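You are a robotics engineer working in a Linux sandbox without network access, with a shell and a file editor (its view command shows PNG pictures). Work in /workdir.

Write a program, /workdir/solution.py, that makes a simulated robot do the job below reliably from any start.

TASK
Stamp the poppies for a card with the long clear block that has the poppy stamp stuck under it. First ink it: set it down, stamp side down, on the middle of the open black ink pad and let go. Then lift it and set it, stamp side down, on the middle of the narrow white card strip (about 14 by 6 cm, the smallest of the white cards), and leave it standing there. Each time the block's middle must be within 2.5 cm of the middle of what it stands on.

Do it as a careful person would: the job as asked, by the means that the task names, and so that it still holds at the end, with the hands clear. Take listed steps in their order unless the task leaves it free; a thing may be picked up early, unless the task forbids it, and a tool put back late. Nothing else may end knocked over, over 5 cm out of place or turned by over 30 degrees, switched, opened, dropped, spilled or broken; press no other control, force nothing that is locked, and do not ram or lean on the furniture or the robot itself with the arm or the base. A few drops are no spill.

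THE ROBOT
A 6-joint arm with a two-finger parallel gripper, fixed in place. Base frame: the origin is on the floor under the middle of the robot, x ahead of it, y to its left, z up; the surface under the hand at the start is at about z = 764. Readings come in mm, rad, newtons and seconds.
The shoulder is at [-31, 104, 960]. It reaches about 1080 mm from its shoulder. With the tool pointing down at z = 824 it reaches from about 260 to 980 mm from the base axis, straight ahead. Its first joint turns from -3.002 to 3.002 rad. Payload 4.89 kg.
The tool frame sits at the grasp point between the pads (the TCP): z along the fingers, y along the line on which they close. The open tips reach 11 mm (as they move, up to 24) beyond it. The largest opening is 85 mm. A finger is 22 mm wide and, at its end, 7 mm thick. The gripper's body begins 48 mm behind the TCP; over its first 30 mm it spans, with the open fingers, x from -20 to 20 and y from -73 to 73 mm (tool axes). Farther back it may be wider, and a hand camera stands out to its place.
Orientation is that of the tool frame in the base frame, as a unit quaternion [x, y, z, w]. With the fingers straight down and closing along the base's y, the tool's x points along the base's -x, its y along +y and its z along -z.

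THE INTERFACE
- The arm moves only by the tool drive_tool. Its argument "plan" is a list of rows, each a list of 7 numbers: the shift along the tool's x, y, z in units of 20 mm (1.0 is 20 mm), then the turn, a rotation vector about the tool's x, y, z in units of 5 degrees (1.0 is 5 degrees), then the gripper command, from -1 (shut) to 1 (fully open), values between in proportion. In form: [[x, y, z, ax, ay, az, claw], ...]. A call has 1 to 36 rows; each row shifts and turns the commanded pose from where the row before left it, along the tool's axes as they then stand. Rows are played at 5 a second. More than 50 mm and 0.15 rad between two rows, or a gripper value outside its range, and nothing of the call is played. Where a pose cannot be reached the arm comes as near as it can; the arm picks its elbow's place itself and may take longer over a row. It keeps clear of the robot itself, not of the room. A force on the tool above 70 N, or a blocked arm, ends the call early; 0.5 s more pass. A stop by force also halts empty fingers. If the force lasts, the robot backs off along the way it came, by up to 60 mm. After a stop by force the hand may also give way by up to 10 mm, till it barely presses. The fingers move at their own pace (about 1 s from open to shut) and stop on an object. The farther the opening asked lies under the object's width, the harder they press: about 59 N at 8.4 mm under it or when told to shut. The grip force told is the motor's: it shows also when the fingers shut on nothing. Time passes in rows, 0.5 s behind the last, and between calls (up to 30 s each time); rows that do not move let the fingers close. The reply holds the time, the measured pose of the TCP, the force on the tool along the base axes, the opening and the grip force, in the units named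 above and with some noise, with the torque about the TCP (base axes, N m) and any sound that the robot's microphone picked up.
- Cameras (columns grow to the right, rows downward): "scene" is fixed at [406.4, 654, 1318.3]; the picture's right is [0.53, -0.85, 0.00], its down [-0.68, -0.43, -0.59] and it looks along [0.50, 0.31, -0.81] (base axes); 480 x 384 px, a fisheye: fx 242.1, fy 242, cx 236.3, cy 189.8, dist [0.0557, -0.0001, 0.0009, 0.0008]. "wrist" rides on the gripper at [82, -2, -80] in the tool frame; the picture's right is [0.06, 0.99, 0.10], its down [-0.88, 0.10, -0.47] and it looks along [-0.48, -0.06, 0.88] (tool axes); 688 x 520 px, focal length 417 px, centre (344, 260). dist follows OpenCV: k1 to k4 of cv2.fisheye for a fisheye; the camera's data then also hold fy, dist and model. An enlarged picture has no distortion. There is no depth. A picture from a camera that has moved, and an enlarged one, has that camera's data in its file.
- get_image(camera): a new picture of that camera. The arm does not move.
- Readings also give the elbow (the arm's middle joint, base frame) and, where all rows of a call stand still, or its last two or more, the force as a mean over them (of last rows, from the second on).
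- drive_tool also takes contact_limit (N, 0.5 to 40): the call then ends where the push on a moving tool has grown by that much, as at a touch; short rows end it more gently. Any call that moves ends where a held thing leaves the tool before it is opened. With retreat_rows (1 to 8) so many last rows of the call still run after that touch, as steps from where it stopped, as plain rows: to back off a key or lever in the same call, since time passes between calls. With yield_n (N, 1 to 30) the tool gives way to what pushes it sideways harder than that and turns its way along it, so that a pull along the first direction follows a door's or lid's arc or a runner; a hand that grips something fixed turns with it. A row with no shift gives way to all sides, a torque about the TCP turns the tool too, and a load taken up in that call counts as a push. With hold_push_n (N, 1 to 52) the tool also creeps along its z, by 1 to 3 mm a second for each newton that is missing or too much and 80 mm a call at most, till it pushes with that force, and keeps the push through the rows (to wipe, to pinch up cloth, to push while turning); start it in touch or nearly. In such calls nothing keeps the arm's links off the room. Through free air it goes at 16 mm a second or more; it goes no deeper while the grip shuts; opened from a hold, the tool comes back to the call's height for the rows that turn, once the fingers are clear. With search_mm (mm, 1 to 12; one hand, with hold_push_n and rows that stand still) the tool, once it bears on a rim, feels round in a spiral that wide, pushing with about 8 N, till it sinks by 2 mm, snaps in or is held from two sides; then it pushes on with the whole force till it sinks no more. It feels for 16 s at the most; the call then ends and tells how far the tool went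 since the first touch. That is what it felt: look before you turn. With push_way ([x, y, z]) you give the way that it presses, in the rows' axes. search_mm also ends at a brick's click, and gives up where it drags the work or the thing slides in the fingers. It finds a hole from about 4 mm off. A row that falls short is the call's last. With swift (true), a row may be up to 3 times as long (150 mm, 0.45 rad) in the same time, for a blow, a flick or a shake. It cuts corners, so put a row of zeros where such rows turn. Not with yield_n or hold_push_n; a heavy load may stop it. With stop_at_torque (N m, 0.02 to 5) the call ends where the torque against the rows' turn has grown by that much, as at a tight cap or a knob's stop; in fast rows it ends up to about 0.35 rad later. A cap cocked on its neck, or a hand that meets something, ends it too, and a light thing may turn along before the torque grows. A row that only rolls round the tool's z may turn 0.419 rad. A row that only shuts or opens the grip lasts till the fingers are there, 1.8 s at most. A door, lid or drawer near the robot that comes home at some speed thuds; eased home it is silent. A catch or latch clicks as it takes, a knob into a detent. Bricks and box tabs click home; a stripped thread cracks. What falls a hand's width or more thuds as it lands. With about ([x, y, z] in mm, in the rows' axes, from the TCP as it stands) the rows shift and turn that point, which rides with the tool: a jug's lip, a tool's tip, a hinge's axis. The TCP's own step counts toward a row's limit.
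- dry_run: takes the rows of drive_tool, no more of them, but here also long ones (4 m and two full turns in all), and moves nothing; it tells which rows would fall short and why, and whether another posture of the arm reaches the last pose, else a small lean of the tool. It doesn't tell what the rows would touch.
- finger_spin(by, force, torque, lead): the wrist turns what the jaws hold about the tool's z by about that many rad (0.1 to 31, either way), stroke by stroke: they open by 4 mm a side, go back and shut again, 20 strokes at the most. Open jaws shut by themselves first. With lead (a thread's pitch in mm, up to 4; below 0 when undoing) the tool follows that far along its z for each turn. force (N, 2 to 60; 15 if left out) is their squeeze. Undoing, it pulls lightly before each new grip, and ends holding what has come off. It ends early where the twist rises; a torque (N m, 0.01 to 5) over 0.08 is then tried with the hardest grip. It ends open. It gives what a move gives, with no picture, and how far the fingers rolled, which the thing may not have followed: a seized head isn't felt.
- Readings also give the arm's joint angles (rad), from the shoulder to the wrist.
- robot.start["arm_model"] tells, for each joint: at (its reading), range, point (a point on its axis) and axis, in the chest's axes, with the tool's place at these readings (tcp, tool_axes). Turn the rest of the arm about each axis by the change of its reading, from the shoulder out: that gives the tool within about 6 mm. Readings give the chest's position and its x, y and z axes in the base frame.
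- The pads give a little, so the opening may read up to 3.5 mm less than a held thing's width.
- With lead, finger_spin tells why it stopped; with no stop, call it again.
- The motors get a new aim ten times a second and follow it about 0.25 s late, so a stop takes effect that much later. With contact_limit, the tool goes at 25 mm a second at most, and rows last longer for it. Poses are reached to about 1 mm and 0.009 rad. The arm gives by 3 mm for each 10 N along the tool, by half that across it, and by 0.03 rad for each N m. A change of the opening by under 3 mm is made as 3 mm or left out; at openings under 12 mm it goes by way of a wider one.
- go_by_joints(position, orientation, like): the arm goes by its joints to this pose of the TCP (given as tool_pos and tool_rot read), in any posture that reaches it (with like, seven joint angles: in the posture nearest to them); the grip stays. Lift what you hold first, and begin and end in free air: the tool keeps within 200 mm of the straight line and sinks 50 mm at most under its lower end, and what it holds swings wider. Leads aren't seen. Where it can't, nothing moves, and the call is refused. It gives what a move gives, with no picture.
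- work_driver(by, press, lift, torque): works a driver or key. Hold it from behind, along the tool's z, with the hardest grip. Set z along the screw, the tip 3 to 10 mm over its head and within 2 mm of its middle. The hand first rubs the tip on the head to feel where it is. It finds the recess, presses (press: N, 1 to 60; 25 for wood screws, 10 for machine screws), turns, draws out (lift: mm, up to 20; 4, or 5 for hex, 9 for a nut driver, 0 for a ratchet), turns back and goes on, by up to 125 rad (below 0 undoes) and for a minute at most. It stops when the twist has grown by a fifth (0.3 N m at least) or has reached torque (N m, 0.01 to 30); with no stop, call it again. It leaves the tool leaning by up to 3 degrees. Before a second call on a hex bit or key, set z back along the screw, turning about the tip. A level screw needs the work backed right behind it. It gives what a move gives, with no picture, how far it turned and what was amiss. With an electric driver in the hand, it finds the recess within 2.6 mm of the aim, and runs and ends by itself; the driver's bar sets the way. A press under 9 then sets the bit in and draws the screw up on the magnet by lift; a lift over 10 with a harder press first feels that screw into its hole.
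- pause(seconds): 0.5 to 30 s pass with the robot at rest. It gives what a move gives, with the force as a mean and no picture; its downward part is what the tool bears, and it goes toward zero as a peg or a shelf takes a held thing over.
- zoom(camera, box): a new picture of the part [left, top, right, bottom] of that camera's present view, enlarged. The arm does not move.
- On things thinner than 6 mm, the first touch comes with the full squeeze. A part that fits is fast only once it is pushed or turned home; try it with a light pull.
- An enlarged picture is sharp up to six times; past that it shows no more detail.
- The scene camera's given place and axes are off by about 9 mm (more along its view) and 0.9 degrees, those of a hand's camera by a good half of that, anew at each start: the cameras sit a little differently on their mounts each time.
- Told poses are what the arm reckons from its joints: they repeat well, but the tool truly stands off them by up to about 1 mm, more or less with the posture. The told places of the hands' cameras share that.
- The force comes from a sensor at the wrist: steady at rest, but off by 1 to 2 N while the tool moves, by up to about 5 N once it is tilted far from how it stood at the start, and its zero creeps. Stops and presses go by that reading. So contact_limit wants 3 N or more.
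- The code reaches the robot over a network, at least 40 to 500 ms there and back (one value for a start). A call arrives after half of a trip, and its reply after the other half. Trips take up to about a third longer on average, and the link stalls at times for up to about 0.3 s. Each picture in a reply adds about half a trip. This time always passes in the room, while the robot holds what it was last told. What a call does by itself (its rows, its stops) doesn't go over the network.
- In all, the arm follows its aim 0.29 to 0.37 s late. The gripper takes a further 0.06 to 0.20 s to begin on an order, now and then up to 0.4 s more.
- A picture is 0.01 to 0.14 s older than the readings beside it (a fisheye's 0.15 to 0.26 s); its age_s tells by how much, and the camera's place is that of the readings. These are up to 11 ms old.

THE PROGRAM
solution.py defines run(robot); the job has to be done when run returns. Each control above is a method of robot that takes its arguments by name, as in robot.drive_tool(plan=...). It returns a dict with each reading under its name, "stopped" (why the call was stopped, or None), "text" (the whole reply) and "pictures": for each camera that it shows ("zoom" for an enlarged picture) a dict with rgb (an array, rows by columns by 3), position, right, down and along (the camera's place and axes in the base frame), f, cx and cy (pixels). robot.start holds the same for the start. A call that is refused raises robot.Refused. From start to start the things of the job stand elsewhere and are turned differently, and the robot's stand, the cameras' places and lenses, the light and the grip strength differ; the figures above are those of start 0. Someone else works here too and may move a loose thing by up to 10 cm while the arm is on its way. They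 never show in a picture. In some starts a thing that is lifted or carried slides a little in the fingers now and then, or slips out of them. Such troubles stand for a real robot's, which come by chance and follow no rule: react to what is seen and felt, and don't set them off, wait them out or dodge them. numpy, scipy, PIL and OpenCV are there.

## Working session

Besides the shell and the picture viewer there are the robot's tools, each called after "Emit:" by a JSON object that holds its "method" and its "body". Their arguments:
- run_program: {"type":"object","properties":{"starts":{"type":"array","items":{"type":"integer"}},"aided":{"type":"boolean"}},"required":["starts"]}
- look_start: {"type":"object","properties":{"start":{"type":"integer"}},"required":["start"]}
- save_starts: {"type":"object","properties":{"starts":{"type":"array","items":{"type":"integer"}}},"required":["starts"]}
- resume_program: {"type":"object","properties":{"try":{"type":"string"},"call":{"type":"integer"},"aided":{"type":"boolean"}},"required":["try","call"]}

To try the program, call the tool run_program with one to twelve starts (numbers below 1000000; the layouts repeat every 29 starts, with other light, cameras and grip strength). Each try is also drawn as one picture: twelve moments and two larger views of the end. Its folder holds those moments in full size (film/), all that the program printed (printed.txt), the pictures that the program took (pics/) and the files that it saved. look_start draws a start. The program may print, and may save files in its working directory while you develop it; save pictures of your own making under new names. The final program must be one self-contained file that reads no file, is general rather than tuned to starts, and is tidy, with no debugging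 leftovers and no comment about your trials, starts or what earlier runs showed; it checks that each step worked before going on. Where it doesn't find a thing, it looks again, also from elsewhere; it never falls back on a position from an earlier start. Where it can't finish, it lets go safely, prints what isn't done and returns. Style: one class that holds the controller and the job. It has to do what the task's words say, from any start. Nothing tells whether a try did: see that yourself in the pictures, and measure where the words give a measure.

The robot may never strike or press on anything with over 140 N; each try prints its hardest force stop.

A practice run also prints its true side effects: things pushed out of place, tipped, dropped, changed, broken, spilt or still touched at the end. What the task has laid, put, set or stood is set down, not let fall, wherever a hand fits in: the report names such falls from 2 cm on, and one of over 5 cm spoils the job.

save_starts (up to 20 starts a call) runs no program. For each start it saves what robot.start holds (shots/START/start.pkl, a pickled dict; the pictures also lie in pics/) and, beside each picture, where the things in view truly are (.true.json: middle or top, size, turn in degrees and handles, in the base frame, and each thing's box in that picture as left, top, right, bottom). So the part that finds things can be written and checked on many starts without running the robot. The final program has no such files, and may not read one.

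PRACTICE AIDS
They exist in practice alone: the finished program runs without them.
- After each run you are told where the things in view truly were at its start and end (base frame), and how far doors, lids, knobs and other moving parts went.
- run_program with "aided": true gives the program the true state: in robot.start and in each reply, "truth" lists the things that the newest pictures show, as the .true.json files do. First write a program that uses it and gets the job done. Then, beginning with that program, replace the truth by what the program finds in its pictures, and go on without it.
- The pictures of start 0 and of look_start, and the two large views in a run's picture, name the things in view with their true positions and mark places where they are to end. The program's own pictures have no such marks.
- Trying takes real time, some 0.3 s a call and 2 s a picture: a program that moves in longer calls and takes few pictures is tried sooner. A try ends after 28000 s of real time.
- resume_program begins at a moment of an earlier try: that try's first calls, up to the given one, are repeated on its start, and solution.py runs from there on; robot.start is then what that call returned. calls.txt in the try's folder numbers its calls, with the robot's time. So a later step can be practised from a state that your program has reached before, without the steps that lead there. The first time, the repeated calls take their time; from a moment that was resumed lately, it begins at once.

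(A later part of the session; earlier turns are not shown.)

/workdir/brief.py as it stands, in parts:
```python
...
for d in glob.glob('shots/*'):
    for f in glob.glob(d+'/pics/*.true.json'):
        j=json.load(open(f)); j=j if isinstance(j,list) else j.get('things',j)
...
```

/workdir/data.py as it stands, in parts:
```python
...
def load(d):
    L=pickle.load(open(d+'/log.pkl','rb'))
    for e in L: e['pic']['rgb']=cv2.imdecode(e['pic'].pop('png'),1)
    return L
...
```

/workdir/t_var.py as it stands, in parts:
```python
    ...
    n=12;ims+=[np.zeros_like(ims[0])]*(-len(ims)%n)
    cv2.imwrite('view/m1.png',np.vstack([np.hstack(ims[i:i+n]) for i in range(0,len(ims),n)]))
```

Emit:
{"method": "run_program", "body": {"starts": [20012,31064,42056,53077,64099,75120,86141,97162,108183,119204,130225,141247]}}

```text
start 20012: the program ran to its end; ended at 167 s after 70 calls; force stops 0; side effects: none; picture: runs/017_start20012/film.png
truly, at the start (base frame, mm): long acrylic block middle [758.0, 279.0, 777.0], turned -40.0 degrees; black ink pad middle [688.0, 491.0, 778.0], turned -7.0 degrees; white card strip middle [557.0, 641.0, 770.0], its own corners [[488.0, 673.0, 771.0], [583.0, 570.0, 770.0], [625.0, 609.0, 771.0], [530.0, 712.0, 771.0]], 100% lying open
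truly, at the end (base frame, mm): long acrylic block middle [556.0, 640.0, 782.0], turned -47.0 degrees; black ink pad middle [688.0, 492.0, 778.0], turned -6.0 degrees; white card strip middle [557.0, 641.0, 770.0], its own corners [[488.0, 673.0, 771.0], [583.0, 570.0, 770.0], [625.0, 609.0, 771.0], [530.0, 712.0, 771.0]], 100% lying open; grid paper middle [543.0, 631.0, 768.0], its own corners [[293.0, 690.0, 768.0], [592.0, 379.0, 768.0], [794.0, 573.0, 768.0], [494.0, 884.0, 768.0]], 100% lying open; poppy field cling stamp middle [556.0, 639.0, 772.0], turned 133.0 degrees; folded white card base middle [540.0, 662.0, 769.0], its own corners [[454.0, 677.0, 770.0], [551.0, 576.0, 770.0], [551.0, 576.0, 769.0], [454.0, 677.0, 769.0]], 52% lying open; black cutting mat middle [591.0, 671.0, 767.0], turned -46.0 degrees; dragonfly cling stamp middle [446.0, 747.0, 772.0], turned -35.0 degrees; poppy stamp case lid middle [448.0, 821.0, 782.0], turned to -0.0 degrees (shut 0.0, open 184.0)
truly, parts that move: poppy stamp case lid turns from 0 (shut) to 184 (open) degrees: -0 at the start, -0 to -0 on the way, -0 at the end
Done: the stamp was inked and stands on the middle of the strip.

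start 31064: the program ran to its end; ended at 170 s after 70 calls; force stops 0; side effects: none; picture: runs/017_start31064/film.png
truly, at the start (base frame, mm): long acrylic block middle [601.0, 344.0, 776.0], turned -35.0 degrees; black ink pad middle [369.0, 490.0, 776.0], turned 46.0 degrees; white card strip middle [372.0, 690.0, 769.0], its own corners [[302.0, 716.0, 769.0], [404.0, 621.0, 769.0], [443.0, 663.0, 769.0], [340.0, 758.0, 770.0]], 100% lying open
truly, at the end (base frame, mm): long acrylic block middle [373.0, 688.0, 780.0], turned -43.0 degrees; black ink pad middle [369.0, 491.0, 776.0], turned 47.0 degrees; white card strip middle [372.0, 690.0, 769.0], its own corners [[302.0, 716.0, 769.0], [404.0, 621.0, 769.0], [443.0, 663.0, 769.0], [340.0, 758.0, 770.0]], 100% lying open; grid paper middle [360.0, 679.0, 767.0], its own corners [[106.0, 718.0, 767.0], [429.0, 431.0, 767.0], [614.0, 640.0, 767.0], [291.0, 927.0, 767.0]], 100% lying open; poppy field cling stamp middle [372.0, 687.0, 770.0], turned 137.0 degrees; folded white card base middle [354.0, 709.0, 768.0], its own corners [[267.0, 717.0, 769.0], [372.0, 624.0, 769.0], [372.0, 624.0, 767.0], [267.0, 717.0, 767.0]], 52% lying open; black cutting mat middle [404.0, 723.0, 765.0], turned -42.0 degrees; dragonfly cling stamp middle [254.0, 786.0, 771.0], turned -31.0 degrees
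truly, parts that move: poppy stamp case lid turns from 0 (shut) to 184 (open) degrees: -0 at the start, -0 to -0 on the way, -0 at the end; stamp cleaner spray trigger turns from 0 (shut) to 20 (open) degrees: -0 at the start, -0 to -0 on the way, -0 at the end
Done: the stamp was inked and stands on the middle of the strip.

start 42056: the program ran to its end; ended at 230 s after 98 calls; force stops 0; side effects: none; picture: runs/017_start42056/film.png
truly, at the start (base frame, mm): long acrylic block middle [694.0, 278.0, 763.0], turned -38.0 degrees; black ink pad middle [544.0, 483.0, 763.0], turned 40.0 degrees; white card strip middle [481.0, 634.0, 756.0], its own corners [[412.0, 664.0, 757.0], [510.0, 564.0, 756.0], [551.0, 604.0, 757.0], [453.0, 704.0, 757.0]], 100% lying open; stamp cleaner spray middle [918.0, 35.0, 864.0], turned 16.0 degrees; stamp scrub pad middle [832.0, 149.0, 759.0], turned -59.0 degrees; poppy field cling stamp middle [694.0, 276.0, 753.0], turned 142.0 degrees
truly, at the end (base frame, mm): long acrylic block middle [482.0, 634.0, 767.0], turned -46.0 degrees; black ink pad middle [545.0, 484.0, 763.0], turned 40.0 degrees; white card strip middle [481.0, 634.0, 756.0], its own corners [[412.0, 664.0, 757.0], [510.0, 564.0, 756.0], [551.0, 605.0, 757.0], [452.0, 704.0, 757.0]], 100% lying open; grid paper middle [468.0, 624.0, 754.0], its own corners [[216.0, 674.0, 754.0], [526.0, 373.0, 754.0], [720.0, 574.0, 754.0], [411.0, 875.0, 754.0]], 100% lying open; poppy field cling stamp middle [481.0, 633.0, 758.0], turned 134.0 degrees; folded white card base middle [464.0, 654.0, 755.0], its own corners [[378.0, 666.0, 756.0], [478.0, 569.0, 756.0], [478.0, 568.0, 755.0], [378.0, 666.0, 755.0]], 52% lying open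; black cutting mat middle [515.0, 666.0, 753.0], turned -44.0 degrees; dragonfly cling stamp middle [367.0, 736.0, 758.0], turned -33.0 degrees
truly, parts that move: poppy stamp case lid turns from 0 (shut) to 184 (open) degrees: -0 at the start, -0 to -0 on the way, -0 at the end
Setback: stopped in row 8: the held thing left the tool; the commanded pose is now the measured one
Setback: stopped in row 3: the held thing left the tool; the commanded pose is now the measured one
Done: the stamp was inked and stands on the middle of the strip.

start 53077: the program ran to its end; ended at 181 s after 70 calls; force stops 0; side effects: none; picture: runs/017_start53077/film.png
truly, at the start (base frame, mm): long acrylic block middle [557.0, 406.0, 762.0], turned -35.0 degrees; black ink pad middle [336.0, 576.0, 763.0], turned 58.0 degrees; white card strip middle [322.0, 748.0, 756.0], its own corners [[251.0, 773.0, 756.0], [355.0, 680.0, 756.0], [393.0, 722.0, 756.0], [289.0, 816.0, 757.0]], 100% lying open; stamp cleaner spray trigger middle [766.0, 166.0, 931.0], turned to -0.0 degrees (shut 0.0, open 20.0); stamp scrub pad middle [705.0, 270.0, 758.0], turned -47.0 degrees; poppy field cling stamp middle [557.0, 404.0, 753.0], turned 145.0 degrees; stamp cleaner spray middle [795.0, 176.0, 863.0], turned 19.0 degrees; sponge middle [793.0, 417.0, 767.0]; black ink pad lid middle [652.0, 582.0, 757.0], turned -39.0 degrees
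truly, at the end (base frame, mm): long acrylic block middle [322.0, 747.0, 767.0], turned -42.0 degrees; black ink pad middle [337.0, 577.0, 763.0], turned 59.0 degrees; white card strip middle [322.0, 748.0, 755.0], its own corners [[251.0, 773.0, 756.0], [355.0, 680.0, 756.0], [393.0, 723.0, 756.0], [289.0, 816.0, 757.0]], 100% lying open; grid paper middle [310.0, 737.0, 754.0], its own corners [[55.0, 772.0, 754.0], [382.0, 490.0, 754.0], [564.0, 702.0, 754.0], [237.0, 984.0, 754.0]], 100% lying open; poppy field cling stamp middle [322.0, 746.0, 757.0], turned 138.0 degrees; folded white card base middle [303.0, 767.0, 755.0], its own corners [[217.0, 774.0, 756.0], [322.0, 682.0, 756.0], [322.0, 682.0, 754.0], [217.0, 774.0, 754.0]], 52% lying open; black cutting mat middle [354.0, 781.0, 752.0], turned -41.0 degrees; dragonfly cling stamp middle [202.0, 843.0, 758.0], turned -30.0 degrees
truly, parts that move: stamp cleaner spray trigger turns from 0 (shut) to 20 (open) degrees: -0 at the start, -0 to -0 on the way, -0 at the end; poppy stamp case lid turns from 0 (shut) to 184 (open) degrees: -0 at the start, -0 to -0 on the way, -0 at the end
Done: the stamp was inked and stands on the middle of the strip.

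start 64099: the program ran to its end; ended at 188 s after 70 calls; force stops 0; side effects: none; picture: runs/017_start64099/film.png
truly, at the start (base frame, mm): long acrylic block middle [709.0, 380.0, 774.0], turned -44.0 degrees; black ink pad middle [601.0, 613.0, 775.0], turned -71.0 degrees; white card strip middle [536.0, 756.0, 768.0], its own corners [[470.0, 793.0, 768.0], [557.0, 684.0, 768.0], [602.0, 719.0, 768.0], [515.0, 829.0, 768.0]], 100% lying open
truly, at the end (base frame, mm): long acrylic block middle [534.0, 756.0, 779.0], turned -52.0 degrees; black ink pad middle [599.0, 613.0, 775.0], turned -71.0 degrees; white card strip middle [536.0, 756.0, 767.0], its own corners [[470.0, 793.0, 768.0], [557.0, 684.0, 767.0], [602.0, 719.0, 768.0], [515.0, 829.0, 769.0]], 100% lying open; grid paper middle [522.0, 748.0, 766.0], its own corners [[276.0, 825.0, 766.0], [552.0, 492.0, 766.0], [767.0, 670.0, 766.0], [492.0, 1003.0, 766.0]], 100% lying open; poppy field cling stamp middle [534.0, 755.0, 769.0], turned 128.0 degrees; folded white card base middle [520.0, 778.0, 767.0], its own corners [[436.0, 799.0, 767.0], [525.0, 692.0, 768.0], [525.0, 692.0, 766.0], [436.0, 799.0, 766.0]], 52% lying open; black cutting mat middle [573.0, 784.0, 764.0], turned -50.0 degrees; dragonfly cling stamp middle [433.0, 870.0, 769.0], turned -39.0 degrees
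truly, parts that move: poppy stamp case lid turns from 0 (shut) to 184 (open) degrees: -0 at the start, -0 to -0 on the way, -0 at the end
Done: the stamp was inked and stands on the middle of the strip.

start 75120: the program ran to its end; ended at 210 s after 83 calls; force stops 0; side effects: none; picture: runs/017_start75120/film.png
truly, at the start (base frame, mm): long acrylic block middle [706.0, 379.0, 771.0], turned -42.0 degrees; black ink pad middle [482.0, 605.0, 772.0], turned 67.0 degrees; white card strip middle [519.0, 749.0, 764.0], its own corners [[452.0, 784.0, 765.0], [543.0, 677.0, 764.0], [586.0, 714.0, 765.0], [496.0, 821.0, 765.0]], 100% lying open; stamp cleaner spray trigger middle [880.0, 113.0, 940.0], turned to -0.0 degrees (shut 0.0, open 20.0); stamp cleaner spray middle [910.0, 119.0, 872.0], turned 12.0 degrees; stamp scrub pad middle [835.0, 226.0, 767.0], turned -56.0 degrees; poppy field cling stamp middle [706.0, 377.0, 761.0], turned 138.0 degrees
truly, at the end (base frame, mm): long acrylic block middle [520.0, 748.0, 775.0], turned -50.0 degrees; black ink pad middle [482.0, 606.0, 772.0], turned 67.0 degrees; white card strip middle [519.0, 749.0, 764.0], its own corners [[452.0, 784.0, 765.0], [543.0, 677.0, 764.0], [586.0, 714.0, 765.0], [496.0, 821.0, 765.0]], 100% lying open; grid paper middle [506.0, 740.0, 762.0], its own corners [[258.0, 809.0, 762.0], [544.0, 486.0, 762.0], [753.0, 671.0, 762.0], [467.0, 994.0, 762.0]], 100% lying open; poppy field cling stamp middle [519.0, 747.0, 766.0], turned 130.0 degrees; folded white card base middle [503.0, 770.0, 763.0], its own corners [[418.0, 789.0, 764.0], [511.0, 684.0, 764.0], [511.0, 684.0, 763.0], [418.0, 789.0, 763.0]], 52% lying open; black cutting mat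 middle [555.0, 778.0, 761.0], turned -49.0 degrees; dragonfly cling stamp middle [413.0, 859.0, 766.0], turned -37.0 degrees
truly, parts that move: stamp cleaner spray trigger turns from 0 (shut) to 20 (open) degrees: -0 at the start, -0 to -0 on the way, -0 at the end; poppy stamp case lid turns from 0 (shut) to 184 (open) degrees: -0 at the start, -0 to -0 on the way, -0 at the end
Setback: stopped in row 8: the held thing left the tool; the commanded pose is now the measured one
Done: the stamp was inked and stands on the middle of the strip.

start 86141: the program ran to its end; ended at 184 s after 70 calls; force stops 0; side effects: none; picture: runs/017_start86141/film.png
truly, at the start (base frame, mm): long acrylic block middle [750.0, 267.0, 764.0], turned -45.0 degrees; black ink pad middle [780.0, 542.0, 765.0], turned -18.0 degrees; white card strip middle [578.0, 645.0, 757.0], its own corners [[512.0, 682.0, 758.0], [599.0, 572.0, 758.0], [644.0, 607.0, 758.0], [557.0, 717.0, 758.0]], 100% lying open
truly, at the end (base frame, mm): long acrylic block middle [577.0, 645.0, 769.0], turned -53.0 degrees; black ink pad middle [781.0, 542.0, 765.0], turned -19.0 degrees; white card strip middle [578.0, 645.0, 757.0], its own corners [[513.0, 682.0, 758.0], [599.0, 572.0, 757.0], [644.0, 607.0, 758.0], [557.0, 717.0, 758.0]], 100% lying open; grid paper middle [564.0, 636.0, 756.0], its own corners [[319.0, 714.0, 756.0], [593.0, 380.0, 756.0], [809.0, 557.0, 756.0], [535.0, 891.0, 756.0]], 100% lying open; poppy field cling stamp middle [576.0, 644.0, 759.0], turned 127.0 degrees; folded white card base middle [563.0, 666.0, 756.0], its own corners [[479.0, 688.0, 757.0], [567.0, 580.0, 757.0], [567.0, 580.0, 756.0], [479.0, 688.0, 756.0]],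 52% lying open; black cutting mat middle [615.0, 672.0, 754.0], turned -51.0 degrees; dragonfly cling stamp middle [476.0, 759.0, 759.0], turned -40.0 degrees
truly, parts that move: poppy stamp case lid turns from 0 (shut) to 184 (open) degrees: -0 at the start, -0 to -0 on the way, -0 at the end; stamp cleaner spray trigger turns from 0 (shut) to 20 (open) degrees: -0 at the start, -0 to -0 on the way, -0 at the end
Done: the stamp was inked and stands on the middle of the strip.

start 97162: the program ran to its end; ended at 168 s after 70 calls; force stops 0; side effects: none; picture: runs/017_start97162/film.png
truly, at the start (base frame, mm): long acrylic block middle [749.0, 246.0, 762.0], turned -42.0 degrees; black ink pad middle [551.0, 437.0, 763.0], turned -155.0 degrees; white card strip middle [561.0, 615.0, 756.0], its own corners [[494.0, 650.0, 756.0], [585.0, 544.0, 756.0], [629.0, 581.0, 756.0], [538.0, 687.0, 756.0]], 100% lying open; poppy field cling stamp middle [749.0, 244.0, 753.0], turned 138.0 degrees; stamp scrub pad middle [875.0, 109.0, 758.0], turned -52.0 degrees; stamp cleaner spray middle [955.0, -13.0, 863.0], turned 12.0 degrees
truly, at the end (base frame, mm): long acrylic block middle [561.0, 617.0, 767.0], turned -50.0 degrees; black ink pad middle [551.0, 437.0, 763.0], turned -155.0 degrees; white card strip middle [561.0, 615.0, 755.0], its own corners [[494.0, 650.0, 756.0], [585.0, 544.0, 756.0], [629.0, 581.0, 756.0], [538.0, 687.0, 757.0]], 100% lying open; grid paper middle [548.0, 606.0, 754.0], its own corners [[300.0, 674.0, 754.0], [588.0, 352.0, 754.0], [796.0, 538.0, 754.0], [508.0, 860.0, 754.0]], 100% lying open; poppy field cling stamp middle [561.0, 616.0, 757.0], turned 130.0 degrees; folded white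 card base middle [545.0, 636.0, 755.0], its own corners [[460.0, 654.0, 755.0], [553.0, 550.0, 756.0], [553.0, 550.0, 754.0], [460.0, 654.0, 754.0]], 52% lying open; black cutting mat middle [597.0, 644.0, 752.0], turned -48.0 degrees; dragonfly cling stamp middle [455.0, 725.0, 757.0], turned -37.0 degrees; poppy stamp case lid middle [459.0, 799.0, 768.0], turned to -0.0 degrees (shut 0.0, open 184.0)
truly, parts that move: poppy stamp case lid turns from 0 (shut) to 184 (open) degrees: -0 at the start, -0 to -0 on the way, -0 at the end
Done: the stamp was inked and stands on the middle of the strip.

start 108183: the program ran to its end; ended at 166 s after 70 calls; force stops 0; side effects: none; picture: runs/017_start108183/film.png
truly, at the start (base frame, mm): long acrylic block middle [743.0, 327.0, 770.0], turned -45.0 degrees; black ink pad middle [536.0, 593.0, 771.0], turned -156.0 degrees; white card strip middle [577.0, 706.0, 763.0], its own corners [[512.0, 745.0, 764.0], [596.0, 634.0, 764.0], [642.0, 668.0, 764.0], [557.0, 779.0, 764.0]], 100% lying open; poppy field cling stamp middle [743.0, 325.0, 760.0], turned 135.0 degrees; sponge middle [883.0, 354.0, 775.0]; stamp scrub pad middle [862.0, 178.0, 766.0], turned -61.0 degrees; black ink pad lid middle [873.0, 469.0, 765.0], turned -48.0 degrees; grid paper middle [562.0, 698.0, 762.0], its own corners [[319.0, 780.0, 762.0], [588.0, 442.0, 762.0], [806.0, 616.0, 762.0], [537.0, 954.0, 762.0]], 100% lying open
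truly, at the end (base frame, mm): long acrylic block middle [575.0, 707.0, 775.0], turned -53.0 degrees; black ink pad middle [537.0, 593.0, 771.0], turned -156.0 degrees; white card strip middle [577.0, 707.0, 763.0], its own corners [[512.0, 745.0, 764.0], [597.0, 634.0, 763.0], [642.0, 668.0, 764.0], [557.0, 779.0, 764.0]], 100% lying open; grid paper middle [563.0, 698.0, 762.0], its own corners [[319.0, 779.0, 762.0], [589.0, 442.0, 762.0], [807.0, 617.0, 762.0], [537.0, 954.0, 762.0]], 100% lying open; poppy field cling stamp middle [575.0, 706.0, 765.0], turned 127.0 degrees; folded white card base middle [562.0, 729.0, 762.0], its own corners [[478.0, 751.0, 763.0], [565.0, 642.0, 763.0], [565.0, 642.0, 762.0], [478.0, 751.0, 762.0]], 52% lying open; black cutting mat middle [614.0, 733.0, 760.0], turned -52.0 degrees; dragonfly cling stamp middle [476.0, 822.0, 765.0], turned -40.0 degrees; poppy stamp case lid middle [485.0, 895.0, 775.0], turned to -0.0 degrees (shut 0.0, open 184.0)
truly, parts that move: poppy stamp case lid turns from 0 (shut) to 184 (open) degrees: -0 at the start, -0 to -0 on the way, -0 at the end; stamp cleaner spray trigger turns from 0 (shut) to 20 (open) degrees: -0 at the start, -0 to -0 on the way, -0 at the end
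Done: the stamp was inked and stands on the middle of the strip.

start 119204: the program ran to its end; ended at 164 s after 70 calls; force stops 0; side effects: none; picture: runs/017_start119204/film.png
truly, at the start (base frame, mm): long acrylic block middle [698.0, 402.0, 781.0], turned -38.0 degrees; black ink pad middle [513.0, 553.0, 781.0], turned -10.0 degrees; white card strip middle [487.0, 759.0, 774.0], its own corners [[418.0, 789.0, 775.0], [516.0, 689.0, 774.0], [557.0, 729.0, 774.0], [459.0, 829.0, 775.0]], 100% lying open; poppy field cling stamp middle [698.0, 400.0, 771.0], turned 142.0 degrees
truly, at the end (base frame, mm): long acrylic block middle [486.0, 760.0, 785.0], turned -45.0 degrees; black ink pad middle [513.0, 552.0, 781.0], turned -10.0 degrees; white card strip middle [487.0, 759.0, 774.0], its own corners [[418.0, 789.0, 774.0], [516.0, 689.0, 774.0], [557.0, 729.0, 774.0], [459.0, 829.0, 775.0]], 100% lying open; grid paper middle [474.0, 749.0, 772.0], its own corners [[222.0, 800.0, 772.0], [530.0, 498.0, 772.0], [726.0, 697.0, 772.0], [418.0, 1000.0, 772.0]], 100% lying open; poppy field cling stamp middle [486.0, 759.0, 775.0], turned 135.0 degrees; folded white card base middle [470.0, 779.0, 773.0], its own corners [[384.0, 791.0, 774.0], [483.0, 693.0, 774.0], [483.0, 693.0, 773.0], [384.0, 791.0, 773.0]], 52% lying open; black cutting mat middle [521.0, 790.0, 770.0], turned -45.0 degrees; dragonfly cling stamp middle [374.0, 861.0, 776.0], turned -34.0 degrees
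truly, parts that move: stamp cleaner spray trigger turns from 0 (shut) to 20 (open) degrees: -0 at the start, -0 to -0 on the way, -0 at the end; poppy stamp case lid turns from 0 (shut) to 184 (open) degrees: -0 at the start, -0 to -0 on the way, -0 at the end
Done: the stamp was inked and stands on the middle of the strip.

start 130225: the program ran to its end; ended at 187 s after 70 calls; force stops 0; side effects: none; picture: runs/017_start130225/film.png
truly, at the start (base frame, mm): long acrylic block middle [574.0, 397.0, 777.0], turned -35.0 degrees; black ink pad middle [456.0, 652.0, 777.0], turned -59.0 degrees; white card strip middle [343.0, 741.0, 770.0], its own corners [[272.0, 767.0, 771.0], [375.0, 673.0, 770.0], [414.0, 715.0, 770.0], [311.0, 809.0, 771.0]], 100% lying open; dragonfly cling stamp middle [224.0, 837.0, 772.0], turned -30.0 degrees; grid paper middle [331.0, 730.0, 768.0], its own corners [[76.0, 767.0, 768.0], [401.0, 483.0, 768.0], [585.0, 693.0, 768.0], [260.0, 977.0, 768.0]], 100% lying open; folded white card base middle [324.0, 760.0, 769.0], its own corners [[238.0, 768.0, 770.0], [343.0, 675.0, 770.0], [343.0, 675.0, 769.0], [238.0, 768.0, 769.0]], 52% lying open; poppy stamp case lid middle [220.0, 911.0, 782.0], turned to -0.0 degrees (shut 0.0, open 184.0); poppy stamp case middle [217.0, 912.0, 775.0], turned -30.0 degrees; black cutting mat middle [375.0, 774.0, 766.0], turned -41.0 degrees
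truly, at the end (base frame, mm): long acrylic block middle [342.0, 740.0, 781.0], turned -43.0 degrees; black ink pad middle [454.0, 651.0, 777.0], turned -59.0 degrees; white card strip middle [343.0, 741.0, 770.0], its own corners [[272.0, 767.0, 770.0], [375.0, 673.0, 770.0], [414.0, 715.0, 770.0], [311.0, 809.0, 771.0]], 100% lying open; grid paper middle [331.0, 730.0, 768.0], its own corners [[76.0, 767.0, 768.0], [401.0, 483.0, 768.0], [585.0, 693.0, 768.0], [260.0, 977.0, 768.0]], 100% lying open; poppy field cling stamp middle [342.0, 739.0, 772.0], turned 137.0 degrees; folded white card base middle [324.0, 760.0, 769.0], its own corners [[238.0, 768.0, 770.0], [343.0, 675.0, 770.0], [343.0, 675.0, 769.0], [238.0, 768.0, 769.0]], 52% lying open; black cutting mat middle [375.0, 774.0, 766.0], turned -41.0 degrees; dragonfly cling stamp middle [224.0, 837.0, 772.0], turned -30.0 degrees
truly, parts that move: poppy stamp case lid turns from 0 (shut) to 184 (open) degrees: -0 at the start, -0 to -0 on the way, -0 at the end; stamp cleaner spray trigger turns from 0 (shut) to 20 (open) degrees: -0 at the start, -0 to -0 on the way, -0 at the end
Done: the stamp was inked and stands on the middle of the strip.

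start 141247: the program ran to its end; ended at 174 s after 70 calls; force stops 0; side effects: none; picture: runs/017_start141247/film.png
truly, at the start (base frame, mm): long acrylic block middle [732.0, 255.0, 768.0], turned -44.0 degrees; black ink pad middle [523.0, 480.0, 769.0], turned -145.0 degrees; white card strip middle [560.0, 632.0, 762.0], its own corners [[494.0, 669.0, 762.0], [581.0, 559.0, 762.0], [626.0, 595.0, 762.0], [539.0, 704.0, 762.0]], 100% lying open; poppy field cling stamp middle [732.0, 253.0, 759.0], turned 136.0 degrees; grid paper middle [546.0, 623.0, 760.0], its own corners [[301.0, 701.0, 760.0], [575.0, 368.0, 760.0], [791.0, 545.0, 760.0], [517.0, 879.0, 760.0]], 100% lying open; black ink pad lid middle [858.0, 399.0, 763.0], turned -42.0 degrees; stamp scrub pad middle [860.0, 104.0, 764.0], turned -62.0 degrees
truly, at the end (base frame, mm): long acrylic block middle [561.0, 631.0, 773.0], turned -52.0 degrees; black ink pad middle [523.0, 481.0, 769.0], turned -146.0 degrees; white card strip middle [560.0, 632.0, 761.0], its own corners [[494.0, 669.0, 762.0], [581.0, 559.0, 761.0], [626.0, 595.0, 762.0], [539.0, 704.0, 763.0]], 100% lying open; grid paper middle [546.0, 623.0, 760.0], its own corners [[301.0, 701.0, 760.0], [575.0, 368.0, 760.0], [791.0, 545.0, 760.0], [517.0, 879.0, 760.0]], 100% lying open; poppy field cling stamp middle [560.0, 629.0, 763.0], turned 128.0 degrees; folded white card base middle [545.0, 654.0, 761.0], its own corners [[461.0, 675.0, 761.0], [549.0, 567.0, 761.0], [549.0, 567.0, 760.0], [461.0, 675.0, 760.0]], 52% lying open; black cutting mat middle [597.0, 659.0, 758.0], turned -51.0 degrees; dragonfly cling stamp middle [458.0, 746.0, 763.0], turned -40.0 degrees
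truly, parts that move: poppy stamp case lid turns from 0 (shut) to 184 (open) degrees: -0 at the start, -0 to -0 on the way, -0 at the end
Done: the stamp was inked and stands on the middle of the strip.
```

```bash
cd /workdir && ls runs/017_start20012/pics | tail -28 | tr '\n' ' '; cat runs/017_start20012/pics/$(ls runs/017_start20012/pics | grep zoom.json | tail -1) | head -c 600
```

```text
040_wrist.json 040_wrist.png 042_wrist.json 042_wrist.png 047_wrist.json 047_wrist.png 052_wrist.json 052_wrist.png 057_zoom.json 057_zoom.png 059_zoom.json 059_zoom.png 061_zoom.json 061_zoom.png 064_wrist.json 064_wrist.png 068_wrist.json 068_wrist.png 071_wrist.json 071_wrist.png 075_wrist.json 075_wrist.png 079_wrist.json 079_wrist.png 084_zoom.json 084_zoom.png 087_zoom.json 087_zoom.png {"position": [430.0, 475.7, 1204.7], "right": [-0.7891, 0.6142, 0.0046], "down": [0.5544, 0.7089, 0.436], "along": [0.2646, 0.3467, -0.8999], "f": 1146.3, "cx": 345.1, "cy": 261.1, "age_s": 0.047}
```

```bash
cd /workdir && cat > verify.py <<'E'
import sys,glob,json,cv2,numpy as np
TR={}
for d in glob.glob('shots/*'):
    for f in glob.glob(d+'/pics/*.true.json'):
        j=json.load(open(f)); j=j if isinstance(j,list) else j.get('things',j)
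        for t in j:
            if 'centre' in t: TR.setdefault(t['name'],{})[int(d[6:])%29]=np.array(t['centre'],float)
ims=[]
for d in sorted(glob.glob(f'runs/{sys.argv[1]}*')):
    s=int(d.split('start')[1]);Z=sorted(glob.glob(d+'/pics/*zoom.png'));col=[]
    for f,n,dz in ((Z[-5],'black ink pad',13.5),(Z[-2],'white card strip',3.5)):
        c=json.load(open(f[:-3]+'json'));p=TR[n][s%29]+(0,0,dz);k=1.7;R=90
        g=np.mgrid[:int(2*R*k),:int(2*R*k)]/k-R
        X=np.dstack([p[0]-g[0],p[1]-g[1],np.full(g[0].shape,p[2])])-c['position']
        u=c['f']*(X@c['right'])/(X@c['along'])+c['cx'];v=c['f']*(X@c['down'])/(X@c['along'])+c['cy']
        im=cv2.remap(cv2.imread(f),np.float32(u),np.float32(v),1);m=(int(R*k),)*2
        cv2.circle(im,m,int(25*k),(0,0,255),1);cv2.drawMarker(im,m,(0,0,255),0,12,2);cv2.putText(im,str(s),(2,14),0,0.5,(0,0,255),1);col.append(im)
    ims.append(np.vstack(col))
cv2.imwrite('view/m1.png',np.vstack([np.hstack(ims[i:i+6]) for i in range(0,len(ims),6)]))
E
python verify.py 017; cmp core.py solution.py && cmp solution.py runs/017_start20012/solution.py && echo same
```

```text
same
```

View /workdir/view/m1.png

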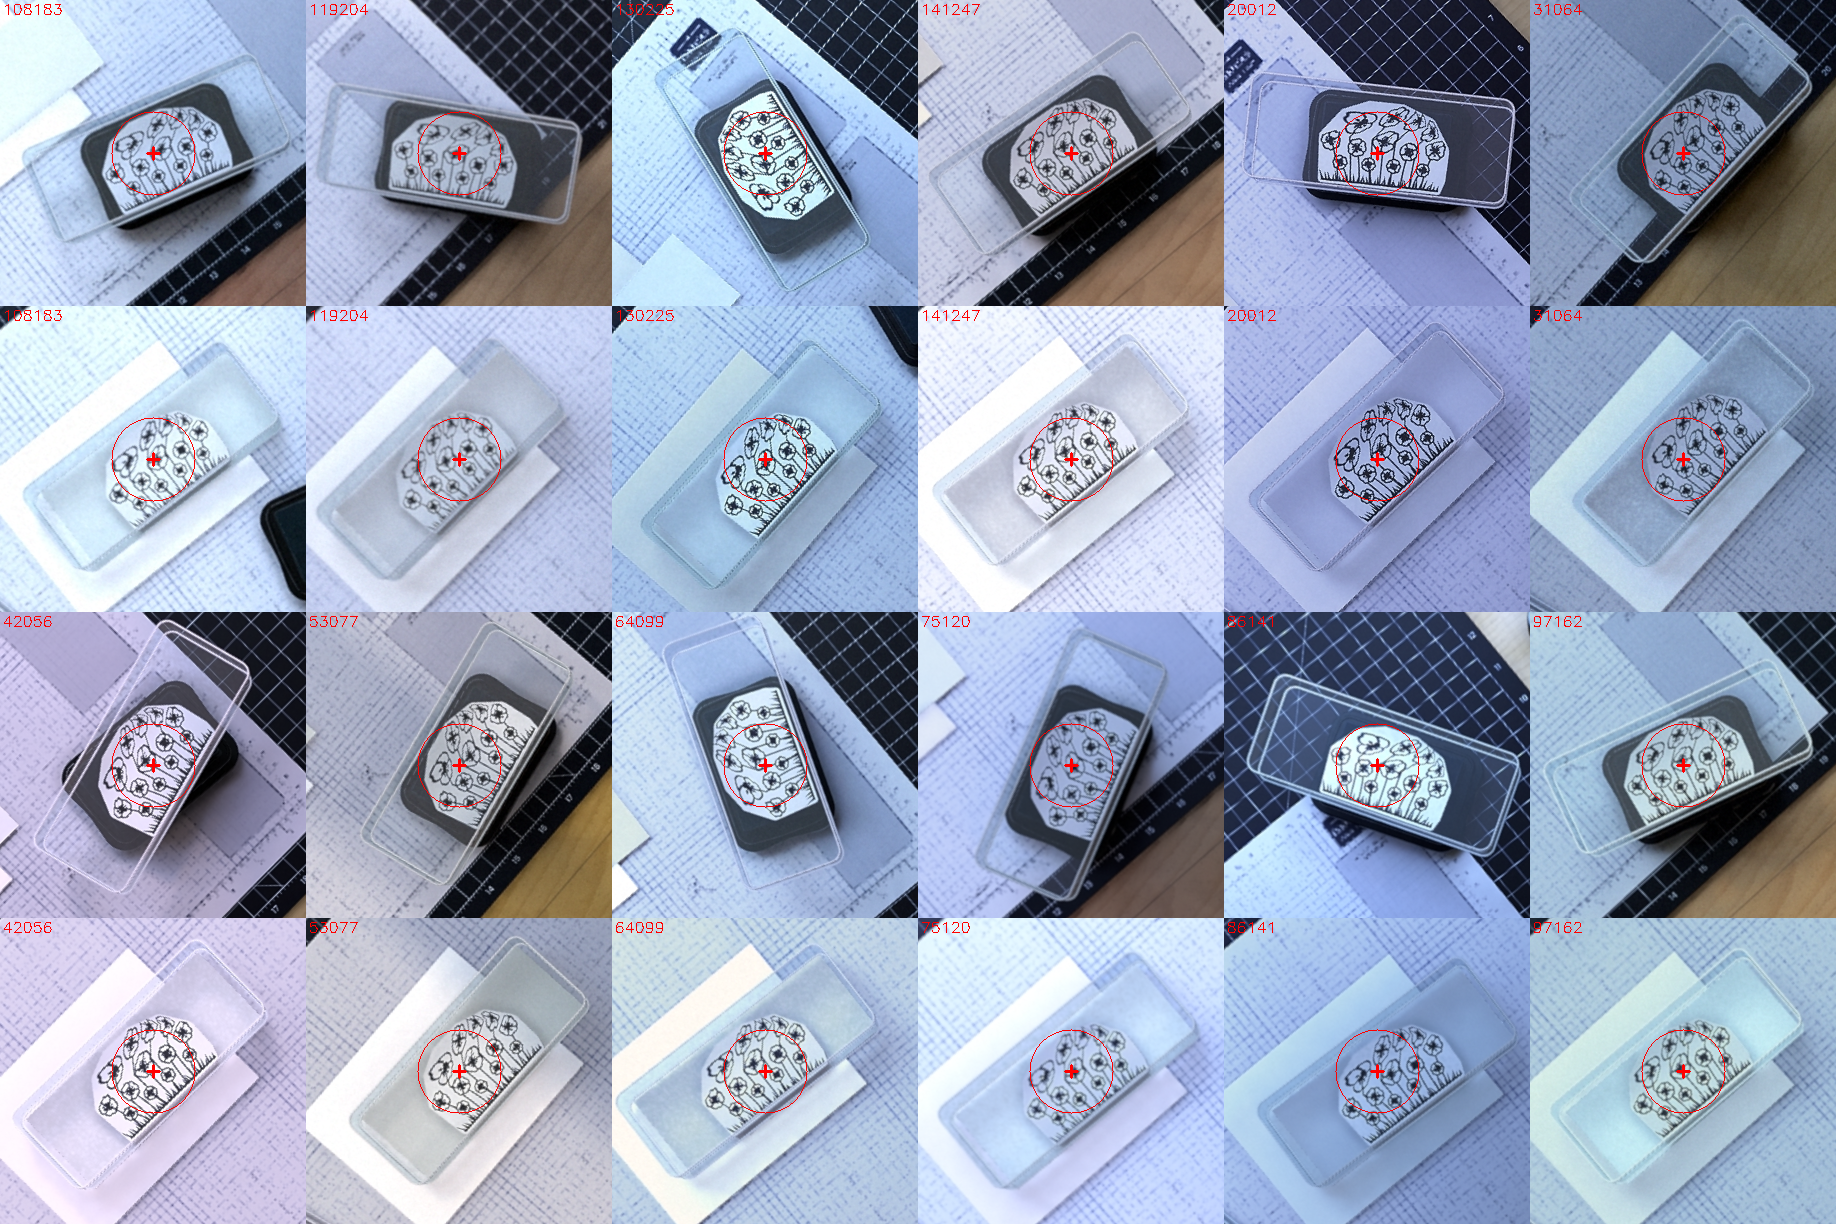

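Emit:
{"method": "run_program", "body": {"starts": [290016,319003,348004,377008,406023,435018,464019,493028]}}

```text
start 290016: the program ran to its end; ended at 236 s after 88 calls; force stops 0; side effects: none; picture: runs/018_start290016/film.png
truly, at the start (base frame, mm): long acrylic block middle [730.0, 409.0, 774.0], turned -41.0 degrees; black ink pad middle [638.0, 843.0, 774.0], turned -92.0 degrees; white card strip middle [537.0, 776.0, 767.0], its own corners [[470.0, 809.0, 768.0], [562.0, 704.0, 767.0], [605.0, 742.0, 768.0], [512.0, 847.0, 768.0]], 100% lying open; stamp cleaner spray trigger middle [909.0, 146.0, 942.0], turned to -0.0 degrees (shut 0.0, open 20.0); stamp scrub pad middle [862.0, 265.0, 770.0], turned -50.0 degrees; poppy field cling stamp middle [730.0, 407.0, 764.0], turned 139.0 degrees; stamp cleaner spray middle [939.0, 153.0, 875.0], turned 13.0 degrees
truly, at the end (base frame, mm): long acrylic block middle [536.0, 776.0, 778.0], turned 131.0 degrees; black ink pad middle [637.0, 841.0, 774.0], turned -92.0 degrees; white card strip middle [537.0, 776.0, 767.0], its own corners [[470.0, 809.0, 768.0], [562.0, 704.0, 767.0], [605.0, 742.0, 767.0], [513.0, 847.0, 768.0]], 100% lying open; grid paper middle [524.0, 766.0, 765.0], its own corners [[275.0, 830.0, 765.0], [567.0, 513.0, 765.0], [773.0, 702.0, 765.0], [480.0, 1020.0, 765.0]], 100% lying open; poppy field cling stamp middle [536.0, 777.0, 769.0], turned -49.0 degrees; folded white card base middle [521.0, 797.0, 766.0], its own corners [[436.0, 813.0, 767.0], [530.0, 710.0, 767.0], [530.0, 710.0, 766.0], [436.0, 813.0, 766.0]], 52% lying open; black cutting mat middle [572.0, 805.0, 764.0], turned -47.0 degrees; dragonfly cling stamp middle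 [429.0, 884.0, 769.0], turned -36.0 degrees
truly, parts that move: stamp cleaner spray trigger turns from 0 (shut) to 20 (open) degrees: -0 at the start, -0 to -0 on the way, -0 at the end; poppy stamp case lid turns from 0 (shut) to 184 (open) degrees: -0 at the start, -0 to -0 on the way, -0 at the end
Setback: stopped in row 9: the held thing left the tool; the commanded pose is now the measured one
Done: the stamp was inked and stands on the middle of the strip.

start 319003: the program ran to its end; ended at 193 s after 71 calls; force stops 0; side effects: none; picture: runs/018_start319003/film.png
truly, at the start (base frame, mm): long acrylic block middle [670.0, 329.0, 767.0], turned -43.0 degrees; black ink pad middle [563.0, 789.0, 767.0], turned 25.0 degrees; white card strip middle [490.0, 702.0, 760.0], its own corners [[424.0, 738.0, 760.0], [512.0, 630.0, 760.0], [557.0, 667.0, 760.0], [468.0, 775.0, 761.0]], 100% lying open; stamp cleaner spray trigger middle [840.0, 60.0, 935.0], turned to -0.0 degrees (shut 0.0, open 20.0); poppy field cling stamp middle [670.0, 327.0, 757.0], turned 137.0 degrees; stamp scrub pad middle [797.0, 181.0, 762.0], turned -52.0 degrees; stamp cleaner spray middle [870.0, 66.0, 867.0], turned 11.0 degrees; sponge middle [854.0, 322.0, 771.0]
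truly, at the end (base frame, mm): long acrylic block middle [489.0, 702.0, 771.0], turned -51.0 degrees; black ink pad middle [564.0, 789.0, 767.0], turned 25.0 degrees; white card strip middle [490.0, 702.0, 760.0], its own corners [[424.0, 738.0, 760.0], [512.0, 630.0, 760.0], [557.0, 667.0, 760.0], [468.0, 775.0, 761.0]], 100% lying open; grid paper middle [476.0, 693.0, 758.0], its own corners [[230.0, 766.0, 758.0], [511.0, 439.0, 758.0], [723.0, 621.0, 758.0], [442.0, 948.0, 758.0]], 100% lying open; poppy field cling stamp middle [489.0, 701.0, 761.0], turned 129.0 degrees; folded white card base middle [474.0, 724.0, 759.0], its own corners [[390.0, 744.0, 760.0], [481.0, 638.0, 760.0], [480.0, 637.0, 758.0], [390.0, 744.0, 758.0]], 52% lying open; black cutting mat middle [526.0, 731.0, 756.0], turned -49.0 degrees; dragonfly cling stamp middle [386.0, 814.0, 762.0], turned -38.0 degrees; poppy stamp case lid middle [392.0, 888.0, 772.0], turned to -0.0 degrees (shut 0.0, open 184.0)
truly, parts that move: stamp cleaner spray trigger turns from 0 (shut) to 20 (open) degrees: -0 at the start, -0 to -0 on the way, -0 at the end; poppy stamp case lid turns from 0 (shut) to 184 (open) degrees: -0 at the start, -0 to -0 on the way, -0 at the end
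Done: the stamp was inked and stands on the middle of the strip.

start 348004: the program ran to its end; ended at 278 s after 122 calls; force stops 0; side effects: none; picture: runs/018_start348004/film.png
truly, at the start (base frame, mm): long acrylic block middle [699.0, 448.0, 777.0], turned -40.0 degrees; black ink pad middle [692.0, 767.0, 777.0], turned -20.0 degrees; white card strip middle [500.0, 811.0, 770.0], its own corners [[432.0, 843.0, 771.0], [526.0, 740.0, 770.0], [568.0, 779.0, 771.0], [474.0, 882.0, 771.0]], 100% lying open
truly, at the end (base frame, mm): long acrylic block middle [499.0, 811.0, 781.0], turned -47.0 degrees; black ink pad middle [691.0, 766.0, 777.0], turned -20.0 degrees; white card strip middle [500.0, 811.0, 770.0], its own corners [[432.0, 843.0, 770.0], [526.0, 740.0, 770.0], [568.0, 779.0, 771.0], [474.0, 882.0, 771.0]], 100% lying open; grid paper middle [487.0, 801.0, 768.0], its own corners [[237.0, 861.0, 768.0], [535.0, 549.0, 768.0], [737.0, 742.0, 768.0], [439.0, 1054.0, 768.0]], 100% lying open; poppy field cling stamp middle [498.0, 810.0, 771.0], turned 133.0 degrees; folded white card base middle [483.0, 832.0, 769.0], its own corners [[398.0, 847.0, 770.0], [494.0, 746.0, 770.0], [494.0, 746.0, 769.0], [398.0, 847.0, 769.0]], 52% lying open; black cutting mat middle [535.0, 841.0, 767.0], turned -46.0 degrees; dragonfly cling stamp middle [390.0, 917.0, 772.0], turned -35.0 degrees
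truly, parts that move: stamp cleaner spray trigger turns from 0 (shut) to 20 (open) degrees: -0 at the start, -0 to -0 on the way, -0 at the end; poppy stamp case lid turns from 0 (shut) to 184 (open) degrees: -0 at the start, -0 to -0 on the way, -0 at the end
Setback: stopped in row 8: the held thing left the tool; the commanded pose is now the measured one
Setback: stopped in row 8: the held thing left the tool; the commanded pose is now the measured one
Setback: stopped in row 5: the held thing left the tool; the commanded pose is now the measured one
Setback: stopped in row 8: the held thing left the tool; the commanded pose is now the measured one
Done: the stamp was inked and stands on the middle of the strip.

start 377008: the program ran to its end; ended at 207 s after 70 calls; force stops 0; side effects: none; picture: runs/018_start377008/film.png
truly, at the start (base frame, mm): long acrylic block middle [691.0, 430.0, 774.0], turned -38.0 degrees; black ink pad middle [664.0, 764.0, 775.0], turned -35.0 degrees; white card strip middle [480.0, 787.0, 768.0], its own corners [[410.0, 817.0, 768.0], [508.0, 717.0, 768.0], [549.0, 757.0, 768.0], [451.0, 857.0, 768.0]], 100% lying open; grid paper middle [466.0, 777.0, 766.0], its own corners [[215.0, 829.0, 766.0], [522.0, 526.0, 766.0], [718.0, 725.0, 766.0], [410.0, 1028.0, 766.0]], 100% lying open; folded white card base middle [462.0, 807.0, 766.0], its own corners [[376.0, 820.0, 767.0], [475.0, 721.0, 767.0], [475.0, 721.0, 766.0], [376.0, 820.0, 766.0]], 52% lying open; poppy field cling stamp middle [691.0, 428.0, 764.0], turned 142.0 degrees; black cutting mat middle [513.0, 818.0, 764.0], turned -45.0 degrees
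truly, at the end (base frame, mm): long acrylic block middle [480.0, 786.0, 779.0], turned -45.0 degrees; black ink pad middle [666.0, 764.0, 775.0], turned -35.0 degrees; white card strip middle [480.0, 787.0, 767.0], its own corners [[410.0, 817.0, 768.0], [508.0, 717.0, 767.0], [549.0, 757.0, 768.0], [451.0, 857.0, 768.0]], 100% lying open; grid paper middle [466.0, 777.0, 766.0], its own corners [[215.0, 829.0, 766.0], [522.0, 526.0, 766.0], [718.0, 725.0, 766.0], [410.0, 1028.0, 766.0]], 100% lying open; poppy field cling stamp middle [480.0, 785.0, 769.0], turned 135.0 degrees; folded white card base middle [462.0, 807.0, 766.0], its own corners [[376.0, 820.0, 767.0], [475.0, 721.0, 767.0], [475.0, 721.0, 766.0], [376.0, 820.0, 766.0]], 52% lying open; black cutting mat middle [513.0, 818.0, 764.0], turned -45.0 degrees; dragonfly cling stamp middle [366.0, 890.0, 769.0], turned -34.0 degrees
truly, parts that move: poppy stamp case lid turns from 0 (shut) to 184 (open) degrees: -0 at the start, -0 to -0 on the way, -0 at the end
Done: the stamp was inked and stands on the middle of the strip.

start 406023: the program ran to its end; ended at 191 s after 70 calls; force stops 0; side effects: none; picture: runs/018_start406023/film.png
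truly, at the start (base frame, mm): long acrylic block middle [783.0, 317.0, 769.0], turned -40.0 degrees; black ink pad middle [767.0, 619.0, 770.0], turned 137.0 degrees; white card strip middle [580.0, 678.0, 763.0], its own corners [[511.0, 710.0, 763.0], [607.0, 608.0, 763.0], [648.0, 647.0, 763.0], [553.0, 749.0, 763.0]], 100% lying open; stamp cleaner spray trigger middle [969.0, 59.0, 938.0], turned to -0.0 degrees (shut 0.0, open 20.0)
truly, at the end (base frame, mm): long acrylic block middle [580.0, 678.0, 774.0], turned -47.0 degrees; black ink pad middle [766.0, 619.0, 770.0], turned 137.0 degrees; white card strip middle [580.0, 678.0, 762.0], its own corners [[511.0, 710.0, 763.0], [607.0, 608.0, 763.0], [648.0, 647.0, 763.0], [553.0, 749.0, 764.0]], 100% lying open; grid paper middle [567.0, 668.0, 761.0], its own corners [[316.0, 726.0, 761.0], [617.0, 416.0, 761.0], [817.0, 611.0, 761.0], [516.0, 921.0, 761.0]], 100% lying open; poppy field cling stamp middle [579.0, 677.0, 764.0], turned 133.0 degrees; folded white card base middle [563.0, 699.0, 762.0], its own corners [[477.0, 713.0, 762.0], [574.0, 613.0, 763.0], [574.0, 613.0, 761.0], [477.0, 713.0, 761.0]], 52% lying open; black cutting mat middle [614.0, 709.0, 759.0], turned -46.0 degrees; dragonfly cling stamp middle [469.0, 783.0, 764.0], turned -35.0 degrees; poppy stamp case lid middle [470.0, 857.0, 775.0], turned to -0.0 degrees (shut 0.0, open 184.0)
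truly, parts that move: stamp cleaner spray trigger turns from 0 (shut) to 20 (open) degrees: -0 at the start, -0 to -0 on the way, -0 at the end; poppy stamp case lid turns from 0 (shut) to 184 (open) degrees: -0 at the start, -0 to -0 on the way, -0 at the end
Done: the stamp was inked and stands on the middle of the strip.

start 435018: the program ran to its end; ended at 192 s after 70 calls; force stops 0; side effects: none; picture: runs/018_start435018/film.png
truly, at the start (base frame, mm): long acrylic block middle [669.0, 321.0, 775.0], turned -33.0 degrees; black ink pad middle [573.0, 563.0, 776.0], turned 146.0 degrees; white card strip middle [424.0, 654.0, 769.0], its own corners [[352.0, 677.0, 769.0], [459.0, 588.0, 769.0], [496.0, 631.0, 769.0], [388.0, 721.0, 770.0]], 100% lying open; poppy field cling stamp middle [670.0, 318.0, 766.0], turned 147.0 degrees; stamp cleaner spray trigger middle [886.0, 88.0, 944.0], turned to -0.0 degrees (shut 0.0, open 20.0); stamp scrub pad middle [825.0, 206.0, 771.0], turned 2.0 degrees
truly, at the end (base frame, mm): long acrylic block middle [424.0, 653.0, 780.0], turned 140.0 degrees; black ink pad middle [572.0, 564.0, 776.0], turned 146.0 degrees; white card strip middle [424.0, 654.0, 768.0], its own corners [[352.0, 677.0, 769.0], [459.0, 588.0, 769.0], [496.0, 631.0, 769.0], [388.0, 721.0, 769.0]], 100% lying open; grid paper middle [412.0, 643.0, 767.0], its own corners [[156.0, 669.0, 767.0], [493.0, 399.0, 767.0], [667.0, 617.0, 767.0], [331.0, 887.0, 767.0]], 100% lying open; poppy field cling stamp middle [425.0, 655.0, 770.0], turned -40.0 degrees; folded white card base middle [404.0, 672.0, 768.0], its own corners [[317.0, 676.0, 769.0], [426.0, 589.0, 769.0], [426.0, 589.0, 767.0], [317.0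, 676.0, 767.0]], 52% lying open; black cutting mat middle [454.0, 689.0, 765.0], turned -39.0 degrees; dragonfly cling stamp middle [300.0, 745.0, 771.0], turned -28.0 degrees; poppy stamp case lid middle [293.0, 818.0, 781.0], turned to -0.0 degrees (shut 0.0, open 184.0)
truly, parts that move: stamp cleaner spray trigger turns from 0 (shut) to 20 (open) degrees: -0 at the start, -0 to -0 on the way, -0 at the end; poppy stamp case lid turns from 0 (shut) to 184 (open) degrees: -0 at the start, -0 to -0 on the way, -0 at the end
Done: the stamp was inked and stands on the middle of the strip.

start 464019: the program ran to its end; ended at 316 s after 132 calls; force stops 0; side effects: none; picture: runs/018_start464019/film.png
truly, at the start (base frame, mm): long acrylic block middle [830.0, 280.0, 765.0], turned -43.0 degrees; black ink pad middle [715.0, 437.0, 766.0], turned -2.0 degrees; white card strip middle [646.0, 651.0, 759.0], its own corners [[579.0, 686.0, 759.0], [669.0, 580.0, 759.0], [713.0, 616.0, 759.0], [623.0, 723.0, 759.0]], 100% lying open; poppy field cling stamp middle [830.0, 278.0, 756.0], turned 137.0 degrees; grid paper middle [632.0, 642.0, 757.0], its own corners [[385.0, 712.0, 757.0], [669.0, 388.0, 757.0], [879.0, 572.0, 757.0], [594.0, 897.0, 757.0]], 100% lying open
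truly, at the end (base frame, mm): long acrylic block middle [648.0, 647.0, 770.0], turned -50.0 degrees; black ink pad middle [714.0, 436.0, 766.0], turned -2.0 degrees; white card strip middle [646.0, 652.0, 758.0], its own corners [[579.0, 686.0, 759.0], [669.0, 580.0, 758.0], [713.0, 617.0, 759.0], [623.0, 723.0, 760.0]], 100% lying open; grid paper middle [632.0, 642.0, 757.0], its own corners [[385.0, 712.0, 757.0], [670.0, 388.0, 757.0], [879.0, 572.0, 757.0], [594.0, 897.0, 757.0]], 100% lying open; poppy field cling stamp middle [647.0, 646.0, 760.0], turned 130.0 degrees; folded white card base middle [630.0, 673.0, 758.0], its own corners [[545.0, 692.0, 758.0], [637.0, 586.0, 759.0], [637.0, 586.0, 757.0], [545.0, 692.0, 757.0]], 52% lying open; black cutting mat middle [682.0, 680.0, 755.0], turned -49.0 degrees; dragonfly cling stamp middle [540.0, 762.0, 760.0], turned -38.0 degrees; poppy stamp case lid middle [545.0, 836.0, 771.0], turned to -0.0 degrees (shut 0.0, open 184.0)
truly, parts that move: poppy stamp case lid turns from 0 (shut) to 184 (open) degrees: -0 at the start, -0 to -0 on the way, -0 at the end; stamp cleaner spray trigger turns from 0 (shut) to 20 (open) degrees: -0 at the start, -0 to -0 on the way, -0 at the end
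Setback: stopped in row 5: the held thing left the tool; the commanded pose is now the measured one
Setback: the strip has been moved
Done: the stamp was inked and stands on the middle of the strip.

start 493028: the program ran to its end; ended at 177 s after 71 calls; force stops 0; side effects: none; picture: runs/018_start493028/film.png
truly, at the start (base frame, mm): long acrylic block middle [715.0, 208.0, 780.0], turned -46.0 degrees; black ink pad middle [708.0, 552.0, 781.0], turned 70.0 degrees; white card strip middle [550.0, 588.0, 774.0], its own corners [[485.0, 626.0, 774.0], [569.0, 515.0, 774.0], [615.0, 550.0, 774.0], [531.0, 661.0, 775.0]], 100% lying open; dragonfly cling stamp middle [450.0, 704.0, 776.0], turned -41.0 degrees; grid paper middle [536.0, 580.0, 772.0], its own corners [[292.0, 662.0, 772.0], [560.0, 324.0, 772.0], [779.0, 497.0, 772.0], [511.0, 836.0, 772.0]], 100% lying open; folded white card base middle [535.0, 610.0, 773.0], its own corners [[451.0, 633.0, 774.0], [538.0, 523.0, 774.0], [538.0, 523.0, 772.0], [451.0, 633.0, 772.0]], 52% lying open
truly, at the end (base frame, mm): long acrylic block middle [550.0, 586.0, 785.0], turned -53.0 degrees; black ink pad middle [707.0, 551.0, 781.0], turned 69.0 degrees; white card strip middle [550.0, 588.0, 773.0], its own corners [[485.0, 626.0, 774.0], [569.0, 515.0, 773.0], [615.0, 550.0, 774.0], [531.0, 661.0, 775.0]], 100% lying open; grid paper middle [536.0, 580.0, 772.0], its own corners [[292.0, 662.0, 772.0], [560.0, 324.0, 772.0], [779.0, 497.0, 772.0], [511.0, 836.0, 772.0]], 100% lying open; poppy field cling stamp middle [549.0, 585.0, 775.0], turned 127.0 degrees; folded white card base middle [535.0, 610.0, 773.0], its own corners [[451.0, 633.0, 774.0], [538.0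, 523.0, 774.0], [538.0, 523.0, 772.0], [451.0, 633.0, 772.0]], 52% lying open; black cutting mat middle [587.0, 615.0, 770.0], turned -52.0 degrees; dragonfly cling stamp middle [450.0, 704.0, 776.0], turned -41.0 degrees; poppy stamp case lid middle [459.0, 777.0, 786.0], turned to -0.0 degrees (shut 0.0, open 184.0)
truly, parts that move: poppy stamp case lid turns from 0 (shut) to 184 (open) degrees: -0 at the start, -0 to -0 on the way, -0 at the end; stamp cleaner spray trigger turns from 0 (shut) to 20 (open) degrees: -0 at the start, -0 to -0 on the way, -0 at the end
Done: the stamp was inked and stands on the middle of the strip.
```

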